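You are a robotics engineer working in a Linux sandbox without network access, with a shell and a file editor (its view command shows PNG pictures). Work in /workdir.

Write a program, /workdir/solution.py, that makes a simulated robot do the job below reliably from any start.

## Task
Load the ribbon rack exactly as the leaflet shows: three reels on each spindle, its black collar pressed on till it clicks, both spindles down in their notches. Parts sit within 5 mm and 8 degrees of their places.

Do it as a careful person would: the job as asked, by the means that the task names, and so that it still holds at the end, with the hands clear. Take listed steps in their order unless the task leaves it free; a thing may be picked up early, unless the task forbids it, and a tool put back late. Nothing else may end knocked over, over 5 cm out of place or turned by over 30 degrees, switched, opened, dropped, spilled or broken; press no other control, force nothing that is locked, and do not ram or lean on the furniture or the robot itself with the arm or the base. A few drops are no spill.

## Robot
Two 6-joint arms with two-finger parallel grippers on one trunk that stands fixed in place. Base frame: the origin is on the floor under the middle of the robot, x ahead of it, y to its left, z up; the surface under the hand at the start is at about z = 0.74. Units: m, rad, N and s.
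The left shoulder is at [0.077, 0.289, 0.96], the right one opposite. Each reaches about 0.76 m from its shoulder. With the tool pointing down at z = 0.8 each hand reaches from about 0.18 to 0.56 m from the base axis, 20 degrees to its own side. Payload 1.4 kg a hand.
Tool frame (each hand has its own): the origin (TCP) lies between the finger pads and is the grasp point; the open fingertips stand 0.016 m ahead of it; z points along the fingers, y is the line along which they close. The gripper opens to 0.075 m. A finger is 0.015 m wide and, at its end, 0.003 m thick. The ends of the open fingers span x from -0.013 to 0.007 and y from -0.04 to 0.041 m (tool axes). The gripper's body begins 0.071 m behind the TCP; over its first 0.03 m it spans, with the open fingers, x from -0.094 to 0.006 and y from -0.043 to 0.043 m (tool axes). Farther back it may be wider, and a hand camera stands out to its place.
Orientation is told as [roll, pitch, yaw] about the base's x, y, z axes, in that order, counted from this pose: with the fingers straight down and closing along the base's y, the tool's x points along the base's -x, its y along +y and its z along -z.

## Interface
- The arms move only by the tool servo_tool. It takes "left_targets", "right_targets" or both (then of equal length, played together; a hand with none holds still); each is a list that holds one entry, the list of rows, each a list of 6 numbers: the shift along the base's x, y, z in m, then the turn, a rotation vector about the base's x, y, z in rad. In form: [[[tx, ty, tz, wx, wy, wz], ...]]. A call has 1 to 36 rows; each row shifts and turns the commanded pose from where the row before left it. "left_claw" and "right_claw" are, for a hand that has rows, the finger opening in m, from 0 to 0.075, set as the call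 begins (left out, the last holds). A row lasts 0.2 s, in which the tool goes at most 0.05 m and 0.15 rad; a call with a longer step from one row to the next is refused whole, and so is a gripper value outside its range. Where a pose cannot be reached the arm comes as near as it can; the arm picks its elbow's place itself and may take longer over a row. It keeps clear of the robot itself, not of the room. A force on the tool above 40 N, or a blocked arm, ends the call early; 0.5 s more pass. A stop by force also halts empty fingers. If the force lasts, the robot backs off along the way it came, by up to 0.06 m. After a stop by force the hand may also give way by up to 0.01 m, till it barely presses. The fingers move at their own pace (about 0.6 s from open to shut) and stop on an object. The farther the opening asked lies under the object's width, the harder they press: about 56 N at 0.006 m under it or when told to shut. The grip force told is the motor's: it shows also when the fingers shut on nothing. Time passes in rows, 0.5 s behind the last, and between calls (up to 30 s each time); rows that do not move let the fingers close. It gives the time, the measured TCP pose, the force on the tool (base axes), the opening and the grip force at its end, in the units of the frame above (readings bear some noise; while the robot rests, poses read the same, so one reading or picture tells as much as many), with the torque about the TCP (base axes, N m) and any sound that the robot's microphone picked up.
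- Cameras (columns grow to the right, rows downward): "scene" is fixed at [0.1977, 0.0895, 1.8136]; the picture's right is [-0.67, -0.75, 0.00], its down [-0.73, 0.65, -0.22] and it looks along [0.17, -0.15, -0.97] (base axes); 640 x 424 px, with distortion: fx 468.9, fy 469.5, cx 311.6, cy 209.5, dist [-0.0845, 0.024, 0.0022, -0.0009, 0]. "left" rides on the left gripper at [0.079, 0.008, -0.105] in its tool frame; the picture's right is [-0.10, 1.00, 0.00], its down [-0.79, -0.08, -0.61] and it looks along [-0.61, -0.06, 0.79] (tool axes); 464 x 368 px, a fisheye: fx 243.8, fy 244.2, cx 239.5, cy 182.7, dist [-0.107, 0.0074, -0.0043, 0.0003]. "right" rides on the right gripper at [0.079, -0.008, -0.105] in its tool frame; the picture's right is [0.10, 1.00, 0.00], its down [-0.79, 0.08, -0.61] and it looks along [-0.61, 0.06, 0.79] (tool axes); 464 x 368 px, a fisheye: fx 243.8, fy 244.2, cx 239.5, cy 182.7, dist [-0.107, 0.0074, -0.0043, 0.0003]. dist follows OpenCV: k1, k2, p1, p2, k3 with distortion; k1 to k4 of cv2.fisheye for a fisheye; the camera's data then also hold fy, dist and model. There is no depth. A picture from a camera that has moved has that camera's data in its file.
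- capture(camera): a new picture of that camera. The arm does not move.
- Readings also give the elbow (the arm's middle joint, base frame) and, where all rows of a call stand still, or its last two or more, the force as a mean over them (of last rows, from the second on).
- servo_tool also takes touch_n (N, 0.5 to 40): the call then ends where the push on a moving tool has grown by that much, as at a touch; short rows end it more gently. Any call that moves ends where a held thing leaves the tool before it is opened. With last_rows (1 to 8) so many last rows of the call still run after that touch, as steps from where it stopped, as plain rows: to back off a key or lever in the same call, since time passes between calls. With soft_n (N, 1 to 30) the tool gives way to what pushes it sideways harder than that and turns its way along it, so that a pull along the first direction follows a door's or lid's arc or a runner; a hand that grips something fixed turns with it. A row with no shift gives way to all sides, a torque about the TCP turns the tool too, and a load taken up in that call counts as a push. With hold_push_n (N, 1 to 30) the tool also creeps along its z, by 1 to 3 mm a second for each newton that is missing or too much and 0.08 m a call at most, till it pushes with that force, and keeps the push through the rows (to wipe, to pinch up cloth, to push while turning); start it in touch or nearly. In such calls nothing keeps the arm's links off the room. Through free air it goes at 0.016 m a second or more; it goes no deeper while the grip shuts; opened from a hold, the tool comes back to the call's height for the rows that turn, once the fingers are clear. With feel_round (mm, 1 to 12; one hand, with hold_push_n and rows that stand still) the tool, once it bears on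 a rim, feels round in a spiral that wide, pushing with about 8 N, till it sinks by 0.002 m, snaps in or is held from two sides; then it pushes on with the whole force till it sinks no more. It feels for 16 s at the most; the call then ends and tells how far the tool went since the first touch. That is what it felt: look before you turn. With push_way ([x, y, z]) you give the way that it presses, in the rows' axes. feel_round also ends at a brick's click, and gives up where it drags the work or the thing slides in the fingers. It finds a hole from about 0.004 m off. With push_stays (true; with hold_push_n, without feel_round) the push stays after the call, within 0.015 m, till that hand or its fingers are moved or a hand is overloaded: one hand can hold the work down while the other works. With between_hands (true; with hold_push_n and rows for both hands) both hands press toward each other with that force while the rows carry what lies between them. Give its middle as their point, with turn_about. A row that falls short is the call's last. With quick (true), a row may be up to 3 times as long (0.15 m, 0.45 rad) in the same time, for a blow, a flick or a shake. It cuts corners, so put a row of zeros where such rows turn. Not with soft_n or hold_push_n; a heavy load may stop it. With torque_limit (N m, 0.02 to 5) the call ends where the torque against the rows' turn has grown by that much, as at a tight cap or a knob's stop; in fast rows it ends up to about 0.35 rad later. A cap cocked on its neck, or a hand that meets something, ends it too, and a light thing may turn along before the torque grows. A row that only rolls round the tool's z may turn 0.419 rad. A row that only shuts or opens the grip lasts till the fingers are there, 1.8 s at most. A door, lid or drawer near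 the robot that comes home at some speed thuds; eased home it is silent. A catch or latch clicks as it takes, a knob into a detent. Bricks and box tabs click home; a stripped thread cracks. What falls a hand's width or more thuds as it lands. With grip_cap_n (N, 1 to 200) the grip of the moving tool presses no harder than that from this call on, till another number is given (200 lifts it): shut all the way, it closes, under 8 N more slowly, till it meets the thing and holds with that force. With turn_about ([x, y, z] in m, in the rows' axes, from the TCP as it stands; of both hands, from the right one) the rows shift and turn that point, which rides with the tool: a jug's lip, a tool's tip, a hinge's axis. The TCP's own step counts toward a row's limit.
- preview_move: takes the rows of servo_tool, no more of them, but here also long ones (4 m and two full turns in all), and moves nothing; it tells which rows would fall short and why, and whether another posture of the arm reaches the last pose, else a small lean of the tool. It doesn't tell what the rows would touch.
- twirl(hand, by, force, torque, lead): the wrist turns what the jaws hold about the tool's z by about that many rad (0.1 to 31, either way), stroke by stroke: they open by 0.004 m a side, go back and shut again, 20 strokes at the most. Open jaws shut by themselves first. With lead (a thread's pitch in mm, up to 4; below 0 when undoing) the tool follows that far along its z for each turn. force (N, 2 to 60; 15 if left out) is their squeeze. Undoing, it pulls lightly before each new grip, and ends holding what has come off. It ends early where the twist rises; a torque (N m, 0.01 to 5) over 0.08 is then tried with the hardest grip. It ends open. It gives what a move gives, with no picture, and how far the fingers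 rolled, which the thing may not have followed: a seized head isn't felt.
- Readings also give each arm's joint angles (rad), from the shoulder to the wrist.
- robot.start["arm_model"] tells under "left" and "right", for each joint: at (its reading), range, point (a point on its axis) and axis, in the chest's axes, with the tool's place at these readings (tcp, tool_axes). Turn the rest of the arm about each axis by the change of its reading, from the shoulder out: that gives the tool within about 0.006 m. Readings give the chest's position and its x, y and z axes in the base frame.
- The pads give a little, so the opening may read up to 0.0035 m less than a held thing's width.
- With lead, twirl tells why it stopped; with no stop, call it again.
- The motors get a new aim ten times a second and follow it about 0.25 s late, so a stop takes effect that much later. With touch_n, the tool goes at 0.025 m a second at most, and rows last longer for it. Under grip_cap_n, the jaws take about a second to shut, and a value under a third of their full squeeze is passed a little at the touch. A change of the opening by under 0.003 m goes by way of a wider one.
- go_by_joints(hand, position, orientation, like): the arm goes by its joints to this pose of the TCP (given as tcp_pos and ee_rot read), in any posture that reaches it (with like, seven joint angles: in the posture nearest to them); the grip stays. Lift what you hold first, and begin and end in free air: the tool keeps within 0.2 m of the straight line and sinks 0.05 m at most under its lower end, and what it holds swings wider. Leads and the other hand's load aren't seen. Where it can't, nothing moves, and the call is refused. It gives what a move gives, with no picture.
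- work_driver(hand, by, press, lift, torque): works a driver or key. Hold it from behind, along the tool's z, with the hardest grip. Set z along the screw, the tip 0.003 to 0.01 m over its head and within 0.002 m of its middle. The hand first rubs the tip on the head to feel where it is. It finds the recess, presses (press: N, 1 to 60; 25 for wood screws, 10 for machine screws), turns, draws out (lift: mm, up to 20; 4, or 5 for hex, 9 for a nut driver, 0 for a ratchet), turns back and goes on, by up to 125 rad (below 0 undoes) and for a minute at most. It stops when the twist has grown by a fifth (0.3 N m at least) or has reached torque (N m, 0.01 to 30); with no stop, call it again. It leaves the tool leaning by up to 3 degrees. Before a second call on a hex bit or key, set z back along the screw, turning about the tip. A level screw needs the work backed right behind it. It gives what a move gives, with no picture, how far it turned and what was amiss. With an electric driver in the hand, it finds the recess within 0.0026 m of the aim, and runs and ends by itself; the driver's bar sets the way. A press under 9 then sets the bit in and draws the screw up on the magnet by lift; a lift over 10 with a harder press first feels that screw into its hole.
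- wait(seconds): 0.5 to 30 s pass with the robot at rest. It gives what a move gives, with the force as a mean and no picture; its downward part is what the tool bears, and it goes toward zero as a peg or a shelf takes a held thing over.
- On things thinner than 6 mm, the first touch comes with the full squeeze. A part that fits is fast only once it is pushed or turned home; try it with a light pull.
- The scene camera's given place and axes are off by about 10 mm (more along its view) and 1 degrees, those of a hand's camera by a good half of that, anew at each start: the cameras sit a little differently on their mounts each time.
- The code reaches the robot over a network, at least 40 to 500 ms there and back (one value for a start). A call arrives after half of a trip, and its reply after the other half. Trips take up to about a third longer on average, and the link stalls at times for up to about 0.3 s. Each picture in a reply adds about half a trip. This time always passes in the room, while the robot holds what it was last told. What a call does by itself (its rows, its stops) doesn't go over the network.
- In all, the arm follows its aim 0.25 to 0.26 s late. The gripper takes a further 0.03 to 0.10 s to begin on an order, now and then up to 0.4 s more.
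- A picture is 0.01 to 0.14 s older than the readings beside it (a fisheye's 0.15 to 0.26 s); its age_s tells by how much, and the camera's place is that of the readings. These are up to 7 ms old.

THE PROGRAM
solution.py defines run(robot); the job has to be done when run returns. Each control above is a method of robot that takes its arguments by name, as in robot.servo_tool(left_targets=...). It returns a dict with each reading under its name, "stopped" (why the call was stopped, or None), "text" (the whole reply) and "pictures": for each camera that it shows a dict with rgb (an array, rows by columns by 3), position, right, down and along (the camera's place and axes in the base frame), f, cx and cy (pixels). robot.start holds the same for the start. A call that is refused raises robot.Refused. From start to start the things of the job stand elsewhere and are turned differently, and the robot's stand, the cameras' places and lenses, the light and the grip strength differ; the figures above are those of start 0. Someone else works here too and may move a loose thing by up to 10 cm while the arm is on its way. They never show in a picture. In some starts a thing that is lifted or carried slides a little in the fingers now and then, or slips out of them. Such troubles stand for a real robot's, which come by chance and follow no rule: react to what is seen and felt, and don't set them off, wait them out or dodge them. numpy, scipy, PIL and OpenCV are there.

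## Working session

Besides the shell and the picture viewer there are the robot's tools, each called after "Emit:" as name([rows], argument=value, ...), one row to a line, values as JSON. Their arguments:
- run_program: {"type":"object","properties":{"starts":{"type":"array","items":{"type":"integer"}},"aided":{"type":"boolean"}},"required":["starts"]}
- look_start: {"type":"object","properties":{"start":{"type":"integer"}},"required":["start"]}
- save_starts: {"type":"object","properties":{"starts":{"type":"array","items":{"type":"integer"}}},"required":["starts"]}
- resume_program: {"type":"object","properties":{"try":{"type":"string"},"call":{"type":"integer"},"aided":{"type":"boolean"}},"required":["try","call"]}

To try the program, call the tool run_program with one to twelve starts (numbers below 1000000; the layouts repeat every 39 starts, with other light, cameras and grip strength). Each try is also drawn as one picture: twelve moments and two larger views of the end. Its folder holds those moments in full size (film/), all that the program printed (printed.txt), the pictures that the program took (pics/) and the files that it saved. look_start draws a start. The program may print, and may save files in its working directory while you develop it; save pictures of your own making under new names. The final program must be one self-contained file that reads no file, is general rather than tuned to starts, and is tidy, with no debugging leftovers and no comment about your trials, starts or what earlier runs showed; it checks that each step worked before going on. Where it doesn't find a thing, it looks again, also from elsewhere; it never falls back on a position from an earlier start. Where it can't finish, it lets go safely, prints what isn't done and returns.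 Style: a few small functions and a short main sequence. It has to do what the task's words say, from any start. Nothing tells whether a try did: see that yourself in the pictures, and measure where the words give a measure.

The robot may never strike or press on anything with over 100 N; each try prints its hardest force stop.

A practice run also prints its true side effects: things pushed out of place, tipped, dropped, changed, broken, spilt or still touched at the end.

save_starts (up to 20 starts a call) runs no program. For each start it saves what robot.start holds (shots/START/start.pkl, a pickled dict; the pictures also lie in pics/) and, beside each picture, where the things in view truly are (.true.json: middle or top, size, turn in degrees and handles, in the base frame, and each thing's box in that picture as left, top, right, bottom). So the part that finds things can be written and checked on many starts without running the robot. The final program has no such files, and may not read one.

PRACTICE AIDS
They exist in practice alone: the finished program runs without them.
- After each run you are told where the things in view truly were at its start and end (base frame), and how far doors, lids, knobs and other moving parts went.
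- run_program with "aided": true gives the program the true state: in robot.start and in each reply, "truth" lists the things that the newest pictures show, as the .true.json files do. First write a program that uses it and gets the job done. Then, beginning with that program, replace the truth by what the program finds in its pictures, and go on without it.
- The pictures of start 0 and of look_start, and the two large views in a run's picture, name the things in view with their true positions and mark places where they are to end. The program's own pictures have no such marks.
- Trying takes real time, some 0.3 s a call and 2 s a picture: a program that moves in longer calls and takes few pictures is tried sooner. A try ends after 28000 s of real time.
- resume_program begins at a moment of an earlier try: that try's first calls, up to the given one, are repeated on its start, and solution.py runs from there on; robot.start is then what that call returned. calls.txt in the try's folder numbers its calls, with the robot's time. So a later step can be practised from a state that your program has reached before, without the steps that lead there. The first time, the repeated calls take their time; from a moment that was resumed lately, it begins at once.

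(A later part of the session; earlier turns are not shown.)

```bash
cd /workdir && wc -l src/* && cat src/01* src/02* src/03* src/04*
```

```text
  125 src/01_geometry.py
  149 src/02_view.py
  136 src/03_board.py
   67 src/04_gripper.py
  101 src/05_parts.py
  135 src/06_find.py
  257 src/07_arm.py
  103 src/08_cell.py
  205 src/09_plan.py
  283 src/10_skills.py
 1561 total
"""Load the ribbon rack: fill each spindle in a socket of the board, then lay it in its notches.

All places are in the board's frame: origin in the middle of the mat, x away from the
robot, y to the left, z up. Every hand picture is matched to the board, which tells
where that hand truly is; parts are then measured by fitting their outlines.
"""
from collections import namedtuple
from contextlib import contextmanager
from functools import lru_cache
from operator import itemgetter

import cv2
import numpy as np
from scipy.spatial import ConvexHull
from scipy.spatial.transform import Rotation

X, Y, Z = np.eye(3)
DEG = np.pi / 180


class Setback(Exception):
    """A step did not work; the scene has to be looked at afresh."""


# ---------------------------------------------------------------- poses and solids

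def pose(place=(0, 0, 0), turn=(0, 0, 0)):
    """4x4 pose from a place and a rotation vector. Like its kin below, it also takes stacks."""
    place, turn = np.broadcast_arrays(place, turn)
    matrix = np.tile(np.eye(4), turn.shape[:-1] + (1, 1))
    matrix.reshape(-1, 4, 4)[:, :3, :3] = Rotation.from_rotvec(1.0 * turn.reshape(-1, 3)).as_matrix()
    matrix[..., :3, 3] = place
    return matrix


def inverse(frame):
    return np.linalg.inv(frame)


def apply(frame, points):
    result = np.atleast_2d(points) @ frame[..., :3, :3].swapaxes(-1, -2) + frame[..., None, :3, 3]
    return result if np.ndim(points) > 1 else result[..., 0, :]


def moved(frame, step):
    """The frame shifted by step[:3] and turned about its own origin by step[3:]."""
    result = pose(turn=step[..., 3:]) @ frame
    result[..., :3, 3] = frame[..., :3, 3] + step[..., :3]
    return result


def step_between(start, goal):
    """The step that moves start onto goal."""
    turn = Rotation.from_matrix(goal[..., :3, :3] @ start[..., :3, :3].swapaxes(-1, -2))
    return np.concatenate([goal[..., :3, 3] - start[..., :3, 3], turn.as_rotvec()], -1)


def norm(vectors):
    return np.linalg.norm(vectors, axis=-1)


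def unit(vectors):
    return vectors / (norm(vectors)[..., None] + 1e-12)


def angle(a, b):
    return np.arccos(np.clip(unit(a) @ unit(b), -1, 1))


def pointed(frame, axis):
    """The frame turned the shortest way till its z lies along the axis."""
    about = unit(np.cross(frame[:3, 2], axis) + 1e-9 * frame[:3, 0])
    return moved(frame, np.r_[0, 0, 0, about * angle(frame[:3, 2], axis)])


def mesh(*axes):
    return np.stack(np.meshgrid(*axes, indexing='ij'), -1).reshape(-1, len(axes))


def ring(count):
    turn = np.arange(count) * 2 * np.pi / count
    return np.c_[np.cos(turn), np.sin(turn), np.zeros(count)]


def hull(points):
    """A convex solid, as the planes (normal, offset) that bound it."""
    return np.unique(ConvexHull(points).equations.round(6), axis=0)


def cylinder(low, high, radius):
    return hull(np.vstack([ring(16) * radius + low * Z, ring(16) * radius + high * Z]))


def placed(frame, solids):
    back = inverse(frame)
    return [solid @ back for solid in solids]


def distances(points, solids, cap=0.1):
    """How far each point lies outside the nearest solid, up to the cap; negative inside."""
    x, y, z = flat = np.ascontiguousarray(points.reshape(-1, 3).T, np.float32)
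    result = np.full(points.shape[:-1], cap, np.float32)
    least = result.reshape(-1)
    for solid in map(np.float32, solids):
        a, b, c, d = solid[solid[:, 2].argmax()]
        near = np.flatnonzero(a * x + b * y + c * z + d < least)
        for a, b, c, d in solid[np.r_[solid[:, :2].argmax(0), solid[:, :2].argmin(0)]]:
            near = near[a * x[near] + b * y[near] + c * z[near] + d < least[near]]
        least[near] = np.minimum(least[near], (solid[:, :3] @ flat[:, near] + solid[:, 3:]).max(0))
    return result


def hidden(points, eye, solids):
    """Which points have a solid between them and the eye."""
    if not solids or not len(points):
        return np.zeros(len(points), bool)
    planes, firsts = np.vstack(solids), np.cumsum([0] + [len(solid) for solid in solids[:-1]])
    height = (planes[:, :3] @ eye + planes[:, 3] + 0.0003)[:, None]
    rate = planes[:, :3] @ (points - eye).T + 1e-12
    crossing = -height / rate
    enter = np.maximum.reduceat(np.where(rate < 0, crossing, 0), firsts)
    leave = np.minimum.reduceat(np.where(rate > 0, crossing, 1), firsts)
    return (enter < leave).any(0)


# ---------------------------------------------------------------- pictures and edges

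# What grows toward the marked side of an edge, as weights of red, green and blue.
BRIGHTER, BLUER, ANY_CHANGE = np.ones(3) / 3, np.array([-1., 0, 1]), np.zeros(3)
BRIGHT_LINE = np.full(3, np.inf)


class View:
    """A picture and the camera that took it."""

    def __init__(self, picture):
        self.rgb = cv2.GaussianBlur(picture['rgb'].astype(np.float32), (0, 0), 0.6)
        self.logs = np.log(self.rgb + 8)
        self.blueness = cv2.GaussianBlur(self.logs[..., 2] - self.logs[..., 0], (0, 0), 1.5)
        self.glare = np.float32(cv2.erode(self.rgb.min(2), np.ones((5, 5))) > 244)
        self.focal = np.array([picture['f'], picture['fy']])
        self.centre = np.array([picture['cx'], picture['cy']])
        self.dist, self.fisheye = picture['dist'], picture['model'] == 'fisheye'
        axes = np.array([picture['right'], picture['down'], picture['along']]).T
        self.pose = pose(picture['position'], Rotation.from_matrix(axes).as_rotvec())
        self.usable = np.zeros(self.rgb.shape[:2], np.float32)
        self.usable[2:-2, 2:-2] = 1
        if self.fisheye:
            rows, columns = np.indices(self.usable.shape)
            self.usable[np.hypot(columns - self.centre[0], rows - self.centre[1]) > 228] = 0

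    @property
    def eye(self):
        return self.pose[:3, 3]

    def project(self, points):
        local, k = (points - self.eye) @ self.pose[:3, :3], self.dist
        if self.fisheye:
            off_axis = norm(local[..., :2]) + 1e-12
            theta = np.minimum(np.arctan2(off_axis, local[..., 2]), 1.4)
            radius = theta * np.polyval([k[3], k[2], k[1], k[0], 1], theta ** 2)
            return local[..., :2] * (radius / off_axis)[..., None] * self.focal + self.centre
        flat = np.clip(local[..., :2] / np.maximum(local[..., 2:], 1e-3), -1.2, 1.2)
        r2 = (flat ** 2).sum(-1, keepdims=True)
        gain = 1 + r2 * (k[0] + r2 * k[1]) + 2 * (flat @ [k[3], k[2]])[..., None]
        return (flat * gain + r2 * [k[3], k[2]]) * self.focal + self.centre

    def sees(self, points, solids=()):
        seen = sample(self.usable, self.project(points)) > 0.99
        seen[seen] = ~hidden(points[seen], self.eye, solids)
        return seen


def sample(image, pixels):
    """The image's values at these pixels; zero outside it."""
    flat = pixels.reshape(-1, 2).astype(np.float32)
    padded = np.pad(flat, ((0, 1024 - len(flat) % 1024), (0, 0))).reshape(-1, 1024, 2)
    values = cv2.remap(image, padded, None, cv2.INTER_LINEAR).reshape(-1, *image.shape[2:])
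    return values[:len(flat)].reshape(pixels.shape[:-1] + image.shape[2:])


def edge_marks(points, along, side, cue):
    """Marks along an edge: place, direction, a side of it and what to expect there."""
    return np.stack(np.broadcast_arrays(points, along, side, cue), 1).astype(float)


def line_marks(start, end, side, cue, spacing=0.004):
    start, end = np.array(start, float), np.array(end, float)
    count = max(1, int(norm(end - start) / spacing))
    points = start + np.outer((np.arange(count) + 0.5) / count, end - start)
    return edge_marks(points, unit(end - start), side, cue)


def circle_marks(height, radius, cue):
    """Marks round the z axis; the cue tells what grows outward."""
    out = ring(int(np.clip(radius * 2500, 16, 56)))
    return edge_marks(out * radius + height * Z, np.cross(Z, out), out, cue)


def placed_marks(frame, marks):
    result = marks.copy()
    result[:, :3] = marks[:, :3] @ frame[:3, :3].T
    result[:, 0] += frame[:3, 3]
    return result


def find_edges(view, marks, reach):
    """Search across each mark. Gives the pixel found, the way across and its contrast."""
    pixel = view.project(marks[:, 0])
    along = unit(view.project(marks[:, 0] + 1e-4 * marks[:, 1]) - pixel)
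    across = along[:, ::-1] * [-1, 1]
    side = view.project(marks[:, 0] + 1e-4 * marks[:, 2]) - pixel
    across *= np.where((side * across).sum(1, keepdims=True) < 0, -1, 1)
    offsets = np.arange(-reach - 2.5, reach + 2.6, 0.5)
    scan = pixel[:, None] + across[:, None] * offsets[:, None]
    thin = np.isinf(marks[:, 3, :1])
    smear = (along * np.where(thin, 1.5, 0.5))[:, None]
    colour = sum(sample(view.rgb, scan + smear * k) for k in range(-2, 3)) + 40
    colour /= colour.mean(1, keepdims=True)
    change = colour[:, 6:-2] - colour[:, 2:-6]
    cue = np.where(thin, 0, marks[:, 3])[:, None]
    contrast = np.where(cue.any(2), (change * cue).sum(2), norm(change) / 1.7)
    grey = colour.mean(2)
    crest = grey[:, 4:-4] - 0.75 * np.maximum(grey[:, :-8], grey[:, 8:]) \
        - 0.25 * np.minimum(grey[:, :-8], grey[:, 8:])
    contrast = np.where(thin, 6 * crest, contrast)
    usable = sample(view.usable, scan) > 0.99
    usable = usable[:, :-8] & usable[:, 8:]
    before, here, after = contrast[:, :-2], contrast[:, 1:-1], contrast[:, 2:]
    peak = (here >= before) & (here > after) & usable[:, :-2] & usable[:, 2:]
    offsets = offsets[5:-5]
    best = np.arange(len(marks)), (peak * here * np.exp(-0.5 * (offsets / reach) ** 2)).argmax(1)
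    fine = 0.25 * (before - after)[best] / np.minimum((before - 2 * here + after)[best], -1e-9)
    found = pixel + across * (offsets[best[1]] + np.clip(fine, -0.5, 0.5))[:, None]
    return found, across, (peak * here)[best]


def fit(views, marks_in, start, about, spread, reaches):
    """Move a model from its start pose till its marks lie on the pictures' edges.

    marks_in(view, pose) gives the marks in sight. The spread is how far the model may be
    off, along and round the axes of the frame `about`. Gives the pose, how many marks
    found their edge and how many could have.
    """
    step, current, hits, total = np.zeros(6), start, 0, 0
    firmness = np.diag(1 / np.array(spread) ** 2)
    for reach in reaches:
        matches, total, back = [], 0, inverse(current)
        for view in views:
            marks = marks_in(view, current)
            if len(marks):
                total += (sample(view.glare, view.project(marks[:, 0])) < 0.5).sum()
                found, across, contrast = find_edges(view, marks, reach)
                trust = np.clip((contrast - 0.04) / 0.06, 0, 1)
                matches.append((view, apply(back, marks[:, 0]), found, across, trust))
        for _ in range(4):
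            normal, pull, hits = firmness.copy(), -firmness @ step, 0
            pivot = about @ pose(step[:3])
            for view, points, found, across, trust in matches:
                points = apply(current, points)
                pixel = view.project(points)
                miss = ((found - pixel) * across).sum(1)
                slope = np.stack([((view.project(points + 1e-5 * axis) - pixel) * across).sum(1)
                                  for axis in about[:3, :3].T], 1) * 1e5
                slope = np.c_[slope, np.cross(apply(inverse(pivot), points), slope)]
                weight = trust / (1 + (miss / max(reach / 2, 0.8)) ** 2) ** 2 / max(reach / 3, 0.7) ** 2
                normal += slope.T @ (slope * weight[:, None])
                pull += slope.T @ (miss * weight)
                hits += ((abs(miss) < 0.8) & (trust > 0.3)).sum()
            step = step + np.linalg.solve(normal, pull)
            current = about @ pose(step[:3], step[3:]) @ inverse(about) @ start
    return current, hits, total


# ---------------------------------------------------------------- the board and the rack

MAT, BOARD = np.array([0.1437, 0.3337]), np.array([0.15, 0.34, 0])     # half sizes
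TABLE, MAT_OVER_FLOOR = -0.009, 0.749
SOCKETS, SOCKET_TOP = (np.array([0, -0.135, 0]), np.array([0, 0.135, 0])), 0.019
NOTCHES = (np.array([-0.02, 0, 0.0555]), np.array([0.06, 0, 0.0815]))   # the spindles' axes
RACK_FOOT = (-0.062, 0.102), (-0.062, 0.062), (0, 0.0145)
POST_FACES = 0.0481, 0.0573


def post_outline(notch):
    """One half of a post, as (x from the notch, z) from its foot to the notch's floor."""
    top = notch[2] + 0.013
    return [(0.026, RACK_FOOT[2][1]), (0.016, top), (0.0073, top),
            (0.0047, top - 0.004), (0.0047, notch[2] - 0.004), (0, notch[2] - 0.004)]


def post_corners():
    """For each half post, its outline on the inner and on the outer face."""
    return [np.array([[(notch[0] + half * x, side * y, z) for x, z in post_outline(notch)]
                      for y in POST_FACES])
            for notch in NOTCHES for half in (-1, 1) for side in (-1, 1)]


def rack_solids():
    solids = [hull(mesh(*RACK_FOOT))]
    for corners in post_corners():
        solids.append(hull(corners[:, :5].reshape(-1, 3)))
        foot = corners[:, 5] * [1, 1, 0] + RACK_FOOT[2][1] * Z
        solids.append(hull(np.vstack([corners[:, [0, 4, 5]].reshape(-1, 3), foot])))
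    return solids + [placed(pose(socket), [cylinder(0, SOCKET_TOP, 0.02)])[0] for socket in SOCKETS]


def mat_marks():
    corners = np.c_[MAT * [[1, 1], [1, -1], [-1, -1], [-1, 1]], np.zeros(4)]
    return np.vstack([line_marks(a, b, -(a + b), BLUER, 0.006)
                      for a, b in zip(corners, np.roll(corners, 1, 0))])


def grid_marks():
    lines = [((x, -0.33, 0), (x, 0.33, 0), X) for x in np.arange(0.1314, -0.14, -0.0254)]
    lines += [((-0.14, y, 0), (0.14, y, 0), Y) for y in np.arange(0.3213, -0.33, -0.0254)]
    return np.vstack([line_marks(*line, BRIGHT_LINE, 0.008) for line in lines])


def rack_marks():
    marks = [placed_marks(pose(socket), circle_marks(SOCKET_TOP, 0.0045, BRIGHTER)) for socket in SOCKETS]
    for corners in post_corners():
        marks += [line_marks(a, b, Y, ANY_CHANGE) for face in corners for a, b in zip(face[:2], face[1:3])]
        marks += [line_marks(face[3], face[4], Y, ANY_CHANGE) for face in corners]
        marks += [line_marks(*corners[:, k], X, ANY_CHANGE) for k in (1, 2)]
    return np.vstack(marks)


def foot_marks(eye):
    """The outline of the rack's foot against the mat, as seen from the eye."""
    (x0, x1), (y0, y1), (low, high) = RACK_FOOT
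    corners = np.array([(x0, y0, 0), (x1, y0, 0), (x1, y1, 0), (x0, y1, 0)])
    marks = []
    for a, b in zip(corners, np.roll(corners, -1, 0)):
        out = np.cross(b - a, Z)
        height = Z * (low if (eye - a) @ out > 0 else high)
        marks.append(line_marks(a + height, b + height, out, BLUER, 0.005))
    return np.vstack(marks)


GROUND = [np.array([[0, 0, 1, -TABLE]]), hull(mesh((-0.151, 0.151), (-0.341, 0.341), (-0.1, 0)))]
RACK, MAT_MARKS, GRID_MARKS, RACK_MARKS = rack_solids(), mat_marks(), grid_marks(), rack_marks()


# Pairs of points on either side of an outline; the first of each pair looks bluer.
MAT_PROBES = [np.vstack([MAT_MARKS[::6, 0] + unit(MAT_MARKS[::6, 2]) * reach, extra]) for reach, extra in (
    (0.015, mesh([-0.08, 0.02, 0.12], [-0.09, 0.09], [0])),
    (-0.015, mesh([-0.045, 0.02, 0.085], [-0.03, 0.03], [0.014])))]


def blue_rise(view, probes, frames):
    """For each pose of the probes, how much bluer the first of the pairs look."""
    pixels = [view.project(apply(frames, points)) for points in probes]
    both = sample(view.usable, pixels[0]) * sample(view.usable, pixels[1]) > 0.99
    rise = sample(view.blueness, pixels[0]) - sample(view.blueness, pixels[1])
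    return (np.clip(rise, -0.4, 0.4) * both).sum(1)


def search(views, probes, level, best, reach, count):
    """The level pose that suits the probes best, within reach of an (x, y, yaw)."""
    for reach, count in ((np.array(reach), count), (np.array(reach) * 3 / count, 9)):
        guesses = best + mesh(*[np.linspace(-1, 1, count)] * 3) * reach
        frames = pose(guesses * [1, 1, 0] + level * Z, guesses * Z)
        score = sum(blue_rise(view, probes, frames) for view in views)
        best = guesses[score.argmax()]
    return frames[score.argmax()]


def find_board(views):
    """The board's rough pose in the robot's base frame."""
    return search(views, MAT_PROBES, MAT_OVER_FLOOR, (0.45, 0, 0), (0.24, 0.3, 1.1), 23)


def match_board(view, solids, rough):
    """The view's pose as the board in it tells, the edges that bear that out, and those in sight."""
    def outline(view, board):
        marks = np.vstack([MAT_MARKS, foot_marks(apply(inverse(board), view.eye))])
        return in_sight(marks, board)

    def everything(view, board):
        near = GRID_MARKS[norm(GRID_MARKS[:, 0] - view.eye) < min(0.36, 3.5 * view.eye[2])]
        return np.vstack([outline(view, board), in_sight(np.vstack([near, RACK_MARKS]), board)])

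    def in_sight(marks, board):
        marks = marks[~hidden(marks[:, 0], apply(inverse(board), view.eye), RACK + solids)]
        marks = placed_marks(board, marks)
        return marks[view.sees(marks[:, 0])]

    board, about = np.eye(4), pose(view.eye + 0.1 * view.pose[:3, 2])
    if rough:
        turns = mesh(*[np.arange(-10, 11, 2) * DEG] * 3)
        boards = pose(view.eye, turns) @ pose(-view.eye)
        board = boards[blue_rise(view, MAT_PROBES, boards).argmax()] if rough > 1 else board
        board = fit([view], outline, board, about, [0.01 * rough] * 3 + [0.025 * rough] * 3, (10 * rough, 12, 8))[0]
    board = fit([view], outline, board, about, [0.002] * 3 + [0.01] * 3, (6, 3))[0]
    board, hits, total = fit([view], everything, board, about, [0.002] * 3 + [0.01] * 3, (4, 2, 2))
    return inverse(board) @ view.pose, hits, total


def localise(view, solids):
    """Correct the view's pose by matching the board, near by or farther off. Tells whether that worked."""
    best, most = None, 70
    for rough in range(3):
        camera, hits, total = match_board(view, solids, rough)
        if hits > max(1.1 * most, 0.35 * total, 200 * bool(rough)):
            best, most = camera, hits
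            if hits > 0.55 * total:
                break
    view.pose = view.pose if best is None else best
    return best is not None

# ---------------------------------------------------------------- the gripper, in its tool frame

WIDE_OPEN = 0.075
FAR_EDGE = np.array([(4.4, 15), (-4.4, 13.7), (-11.2, 8.8), (-17.7, 1.5), (-33, -16.3),
                     (-46, -29), (-94, -56)]) / 1000             # of a finger's inner face: x, z
RIDGE = np.array([(2.6, 14), (3.9, 7.5), (5.5, -0.3), (7, -10), (8.3, -15), (13, -27),
                  (24.8, -56)]) / 1000                           # of its back: thickness, z


def subdivided(corners, spacing):
    return np.vstack([np.linspace(a, b, int(norm(b - a) / spacing) + 1, endpoint=False)
                      for a, b in zip(corners, corners[1:])] + [corners[-1]])


def finger_edges(opening, side):
    """The two edges of a finger that the hand's camera sees against the background."""
    far = np.insert(FAR_EDGE, 1, side * opening / 2, axis=1)
    ridge = np.c_[np.full(len(RIDGE), 0.006), side * (opening / 2 + RIDGE[:, 0]), RIDGE[:, 1]]
    return far, ridge


def mask_gripper(view, opening):
    """Rule out the pixels that show the gripper. The view is in the tool frame."""
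    def rule_out(outline):
        pixels = [view.project(subdivided(outline, 0.005)).round().astype(np.int32)]
        cv2.fillPoly(view.usable, pixels, 0)
        cv2.polylines(view.usable, pixels, True, 0, 6)

    rule_out(np.array([(0.006, y, -0.057) for y in (-0.07, 0.07)] + [(0.006, y, -0.12) for y in (0.07, -0.07)]))
    view.with_fingers = view.usable.copy()
    for side in (-1, 1):
        far, ridge = finger_edges(opening, side)
        rule_out(np.vstack([ridge[::-1], far, (0.006, side * opening / 2, -0.06)]))


def true_mount(pictures, mount):
    """The camera's pose on its hand, from how the open fingers look in these pictures."""
    view = View(dict(pictures[0], rgb=np.max([picture['rgb'] for picture in pictures], axis=0)))
    view.pose, marks = mount, []
    for side in (-1, 1):
        far, ridge = finger_edges(WIDE_OPEN, side)
        marks += [line_marks(a, b, Z - X, BRIGHTER, 0.002) for a, b in zip(far[:5], far[1:6])]
        marks += [line_marks(a, b, side * Y, BRIGHTER, 0.002) for a, b in zip(ridge, ridge[1:])]
    marks = np.vstack(marks)
    shifts = mesh(*[np.linspace(-0.016, 0.016, 17)] * 3)
    grey = np.log(cv2.GaussianBlur(view.rgb.mean(2), (0, 0), 1.5) + 10)
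    outside, inside = (sample(grey, view.project(marks[:, 0] + reach * marks[:, 2] + shifts[:, None]))
                       for reach in (0.002, -0.002))
    shift = shifts[np.clip(outside - inside, -0.8, 0.8).sum(1).argmax()]
    fingers, hits, total = fit([view], lambda _, frame: placed_marks(frame, marks), pose(shift),
                               np.eye(4), [0.005] * 3 + [0.004] * 3, (6, 3, 2))
    return inverse(fingers) @ mount if hits > 0.5 * total else mount


def gripper_balls(opening):
    """Balls (x, y, z, radius) that stand for the gripper and its camera."""
    balls = [(*place, 0.018) for place in mesh(np.linspace(-0.08, -0.008, 4), [-0.029, 0, 0.029], [-0.083])]
    balls += [(-0.044, 0, -0.12, 0.05), (-0.044, 0, -0.17, 0.045),
              (0.02, 0, -0.125, 0.02), (0.05, 0, -0.12, 0.02), (0.079, 0, -0.106, 0.024)]
    for z in (0.016, 0.009, 0, -0.01, -0.02, -0.032, -0.044, -0.056):
        far = np.interp(-z, -FAR_EDGE[1:, 1] - 0.001, FAR_EDGE[1:, 0])
        thickness = np.interp(-z, -RIDGE[:, 1], RIDGE[:, 0])
        balls += [(x, side * (opening / 2 + out), z, 0) for side in (-1, 1) for out in (0, thickness)
                  for x in np.linspace(far, 0.006, 2 + int((0.006 - far) / 0.012))]
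    return np.array(balls)
```

```bash
cd /workdir && cat src/05* src/06*
```

```text
# ---------------------------------------------------------------- the parts

# Each shape is a pile of cylinders (low, high, radius) on the part's z axis.
SHAPES = {'spindle': [(0, 0.0193, 0.004), (0.0193, 0.0289, 0.0158), (0.0289, 0.0971, 0.005), (0.0971, 0.127, 0.004)],
          'reel': [(0, 0.022, 0.0269)],
          'collar': [(0, 0.0115, 0.01585)]}
RIBBON = 0.0011, 0.0209, 0.02435                 # what is wound between a reel's two flanges
SOLIDS = {kind: [cylinder(*piece) for piece in shape] for kind, shape in SHAPES.items()}
CORES = dict(SOLIDS, reel=[cylinder(*RIBBON), cylinder(0, RIBBON[0], 0.0269), cylinder(RIBBON[1], 0.0218, 0.0269)])
# Colours against the mat's, in logarithms: red over green, blue over green, brightness.
TINTS = {'red': (1.18, 0.08, -0.6), 'white': (0.07, -0.06, 0.4), 'green': (-0.65, -0.42, -0.6),
         'blue': (-0.33, 0.5, -0.4), 'yellow': (0.26, -1.08, -0.1), 'pink': (0.52, 0.19, 0.1),
         'collar': (0.06, 0, -0.95), 'spindle': (0.3, -0.39, -0.45)}


def flank_marks(low, high, radius, eye, cue=ANY_CHANGE):
    """The two straight outlines of a cylinder."""
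    turns = np.arctan2(eye[1], eye[0]) + np.arccos(min(radius / norm(eye[:2]), 1)) * np.array([-1, 1])
    return [line_marks(out * radius + low * Z, out * radius + high * Z, out, cue, 0.0025)
            for out in np.c_[np.cos(turns), np.sin(turns), [0, 0]]]


def reel_marks(name, eye):
    """A reel shows where ribbon and flanges meet, and the bore and label on its nearer face."""
    red, blue, _ = np.subtract(TINTS['white'], TINTS[name])
    paler = unit(np.array([red, 0, blue]) - (red + blue) / 3)
    marks, rim = flank_marks(*RIBBON, eye, paler), SHAPES['reel'][0][2]
    for level, outward in zip(RIBBON, (-1, 1)):
        beyond = (eye[2] - level) * outward
        border = circle_marks(level, rim, -paler) if beyond > 0 else circle_marks(level, RIBBON[2], paler)
        facing = border[:, 2] @ eye > rim
        marks.append(border[facing])
        face = level + 0.0009 * outward
        if beyond > 0.2 * norm(eye[:2]):
            rings = [(0.0054, BRIGHTER), (0.009, -paler - BRIGHTER / 2), (0.0243, paler + BRIGHTER / 2)]
            marks += [circle_marks(face, *ring) for ring in rings[:1 if name == 'white' else 3]]
        if name == 'white':
            marks.append(circle_marks(face if beyond > 0 else level, rim, ANY_CHANGE)[facing != (beyond > 0)])
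    return marks


def outline_marks(part, eye):
    """The edges that a part may show to an eye, both in the part's frame."""
    if part.kind == 'reel':
        return np.vstack(reel_marks(part.name, eye))
    marks = []
    for low, high, radius in SHAPES[part.kind]:
        marks += flank_marks(low, high, radius, eye)
        marks += [circle_marks(height, radius, ANY_CHANGE) for height in (low, high)]
        marks += [circle_marks(height, 0.0041, BRIGHTER) for height in (low, high) if part.kind == 'collar']
    return np.vstack(marks)


class Part:
    """A spindle, reel or collar. A spindle carries its load along."""

    def __init__(self, name):
        self.name, self.pose, self.load = name, None, []
        self.guesses = []                        # poses to try first when it has to be sought
        self.kind = name if name in SHAPES else 'reel'
        self.height = SHAPES[self.kind][-1][1]
        self.footing = 0 if name == 'spindle' else SHAPES[self.kind][0][2]   # the radius that it lies on

    def middle(self, frame):
        return apply(frame, self.height / 2 * Z)

    def seat(self, index):
        """The height on a spindle of the foot of this part of its load."""
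        return SHAPES['spindle'][1][1] + 0.0005 + index * SHAPES['reel'][0][1] + 0.0015 * (index == 3)

    def pieces(self, frame):
        """The part and all that is on it, each with its pose."""
        return [(self, frame)] + [(part, frame @ pose(self.seat(k) * Z)) for k, part in enumerate(self.load)]

    def solids(self, frame, shapes=SOLIDS):
        return [solid for part, place in self.pieces(frame) for solid in placed(place, shapes[part.kind])]

    def marks(self, view, frame, solids):
        marks = np.vstack([placed_marks(place, outline_marks(part, apply(inverse(place), view.eye)))
                           for part, place in self.pieces(frame)])
        return marks[view.sees(marks[:, 0], solids + self.solids(frame, CORES))]

    def measure(self, views, solids, guess, shift, tilt, axes=np.eye(4), reaches=(8, 4, 2)):
        """Fit the part to the pictures, from a guess that may be off by such shifts and tilts.

        Gives its pose and the share of its edges that fit.
        """
        about, spread = axes.copy(), np.r_[np.broadcast_to(shift, 3), np.broadcast_to(tilt, 3)]
        about[:3, 3] = self.middle(guess)
        frame, hits, total = fit(views, lambda view, frame: self.marks(view, frame, solids),
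                                 guess, about, spread, reaches)
        return frame, hits / max(total, 60)

    def balls(self, frame):
        """Balls (x, y, z, radius) that stand for the part."""
        points = [apply(place, ring(12) * radius + height * Z)
                  for part, place in self.pieces(frame) for low, high, radius in SHAPES[part.kind]
                  for height in np.linspace(low, high, 2 + int((high - low) / 0.03))]
        return np.pad(np.vstack(points), ((0, 0), (0, 1)))

# ---------------------------------------------------------------- finding things

CELL = 0.004
AREA = np.arange(-0.26, 0.33, CELL), np.arange(-0.54, 0.54, CELL)
LYING = pose(0.0184 * Z, 96.7 * DEG * Y)         # a spindle on its flange and tip


@lru_cache(8)
def tints(view):
    """The picture in the terms of TINTS."""
    spots = GRID_MARKS[::9, 0] + (0.006, 0.006, 0)
    pixels = view.project(spots[view.sees(spots, RACK)])
    mat = sample(view.logs, pixels)[np.argsort(sample(view.blueness, pixels))[len(pixels) // 4:]]
    return (view.logs - np.median(mat, 0)) @ np.float32([[1, 0, 1 / 3], [-1, -1, 1 / 3], [0, 1, 1 / 3]])


def likeness(tint, name):
    return np.exp(-0.5 * (((tint - TINTS[name]) / (0.12, 0.12, 0.4)) ** 2).sum(-1))


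def resting(places, radius):
    """How a disc lies at these places: flat, or aslant from the board's edge to the table."""
    beyond = (places - np.clip(places, -BOARD, BOARD)) * [1, 1, 0]
    out = norm(beyond)[..., None]
    tilt = np.arcsin(np.minimum(-TABLE / (radius + out + 1e-9), 0.6)) * (out > 0) * (out < radius)
    level = np.where(out < radius, -out * np.tan(tilt), TABLE * (out > 0))
    return pose(places * [1, 1, 0] + level * Z, np.cross(Z, unit(beyond)) * tilt)


def presence(views, part, frames):
    """How much the pictures look as if the part had each of these poses, from 0 to 1."""
    inner, outer = np.concatenate([
        [ring(8) * reach + height * Z for reach in (0.6 * radius, radius + 0.006)]
        for low, high, radius in SHAPES[part.kind]
        for height in np.linspace(high, low, 1 + int((high - low) / 0.025), endpoint=False)], 1)
    scores = np.zeros((len(views), len(frames)))
    for score, view in zip(scores, views):
        near = view.sees(part.middle(frames))
        pixels = [view.project(apply(frames[near], points)) for points in (inner, outer)]
        inside, outside = (sample(tints(view), at) for at in pixels)
        seen = sample(view.usable, pixels[0]) * sample(view.usable, pixels[1]) > 0.99
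        score[near] = (seen * likeness(inside, part.name) * np.minimum(norm(inside - outside) / 0.3, 1)).mean(1)
    return np.maximum(np.sort(scores, 0)[-2:].mean(0), 0.7 * scores.max(0))


def likely_places(views, part, taken, count):
    """The places where a patch of the part's colour stands out most."""
    places = resting(mesh(*AREA, [0]), 0)[:, :3, 3]
    size, level = {'reel': (0.014, 0.022), 'collar': (0.008, 0.008), 'spindle': (0.005, 0.025)}[part.kind]
    score, weight, points = 0, 20, places.reshape(len(AREA[0]), -1, 3) + level * Z
    for view in views:
        pixels = view.project(points)
        usable, nearness = sample(view.usable, pixels), norm(points - view.eye) ** -4
        patch = likeness(sample(tints(view), pixels), part.name) * usable
        narrow, wide = (cv2.GaussianBlur(patch, (0, 0), k * size / CELL) for k in (1, 2.5))
        score, weight = score + np.maximum(narrow - wide, 0) * nearness, weight + usable * nearness
    score = score / weight
    peaks = np.flatnonzero((score == cv2.dilate(score, np.ones((5, 5)))) & (score > 0.01))
    peaks = peaks[distances(places[peaks] + 0.01 * Z, taken) > 0]
    return places[peaks[np.argsort(-score.flat[peaks])[:count]]]


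def locate(views, part, guess, solids, shift=0.005):
    """Fit a part that no hand holds, rather to a pose in which it rests than to any other.

    Gives the pose and the share of its edges that fit.
    """
    level = (shift, shift, 0.0006), (0.01, 0.01, 0.1)
    frame, share = part.measure(views, solids, guess, *level)
    fits = [(share, frame, share)]
    if frame[2, 3] < 0.012 and frame[2, 2] > 0.7:
        rests = resting(frame[:3, 3] + np.vstack([np.zeros(3), 0.003 * ring(4)]), part.footing)
        kinds = 2 * (rests[:, 2, 2] < 0.999) + (rests[:, 2, 3] <= TABLE)
        for rest in rests[np.unique(kinds, return_index=True)[1]]:
            rest = pose(rest[:3, 3] - frame[:3, 3]) @ pointed(frame, rest[:3, 2])
            rest, share = part.measure(views, solids, rest, *level)
            fits.append((share + 0.04, rest, share))
    frame, share = part.measure(views, solids, max(fits, key=itemgetter(0))[1], 0.004, 0.1)
    return max(fits + [(share - 0.12, frame, share)], key=itemgetter(0))[1:]


def best_match(views, part, groups, solids):
    """Of these groups of guesses, the pose that the pictures bear out best, or None."""
    def has_room(frames):
        beside = part.middle(frames)[..., None, :] + 0.5 * part.footing * apply(frames * [1, 1, 1, 0], ring(3))
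        return distances(beside, solids).min(-1) > (0.002 if part.footing else 0.012)

    guesses = []
    for frames in groups:
        scores = presence(views, part, frames) * has_room(frames)
        guesses.append((scores.max(), frames[scores.argmax()]))
    best, found = 0.27, None
    for score, frame in sorted(guesses, key=itemgetter(0), reverse=True)[:6]:
        if score > 0.12 and best < 0.45:
            middle = part.middle(frame)
            near = [view for view in views if view.sees(middle[None], solids)[0]]
            near = sorted(near, key=lambda view: norm(view.eye - middle))[:3]
            frame = part.measure(near, solids, frame, (0.006, 0.006, 0.002), 0.04, reaches=(14, 8))[0]
            frame, share = locate(near, part, frame, solids)
            score = share * presence(views, part, frame[None])[0] ** 0.5
            if score > best and has_room(frame):
                best, found = score, frame
    return found


def find_part(views, part, solids):
    """Look for a loose part in the pictures, apart from the solids. Gives its pose or None."""
    spindle = part.kind == 'spindle'
    places = likely_places(views, part, solids, 12 if spindle else 8)
    nearby = mesh(*[np.linspace(-1, 1, 11) * (0.025 if part.kind == 'reel' else 0.015)] * 2, [0])
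    upright = resting(places[:, None] + nearby, part.footing)
    found = best_match(views, part, upright, solids)
    if found is None and spindle:
        turns = pose(turn=np.arange(0, 360, 5)[:, None, None] * DEG * Z)
        lying = turns @ pose(mesh(np.arange(-0.12, 0, 0.012), [-0.005, 0, 0.005], [0])) @ LYING
        found = best_match(views, part, resting(places, 0)[:, None] @ lying.reshape(-1, 4, 4), solids)
    return found


LEAFLET = np.array([0.134, 0.21, 0.265])         # its top corner, from the middle of its foot


def leaflet_solid(frame, margin):
    corners = np.array([(0, 1, 0), (1, 1, 1), (2, 1, 0)]) * LEAFLET + (-margin, margin, 0)
    return placed(frame, [hull(np.vstack([corners, corners * [1, -1, 1]]))])


def find_leaflet(views):
    """The pose of the leaflet that stands behind the board."""
    slope, foot = LEAFLET * [1, 0, 1], np.outer(np.linspace(-0.2, 0.2, 17), Y)
    sides = np.array([side * Y for side in (-1, 1) for _ in range(8)])
    edges = sides * LEAFLET + np.outer(np.tile(np.linspace(0.05, 0.6, 8), 2), slope)
    probes = np.vstack([foot + 0.04 * slope, edges - 0.012 * sides]), np.vstack([foot - 0.01 * X, edges + 0.012 * sides])
    return search(views, probes, TABLE, (0.22, 0, 0), (0.08, 0.2, 0.35), 15)
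```

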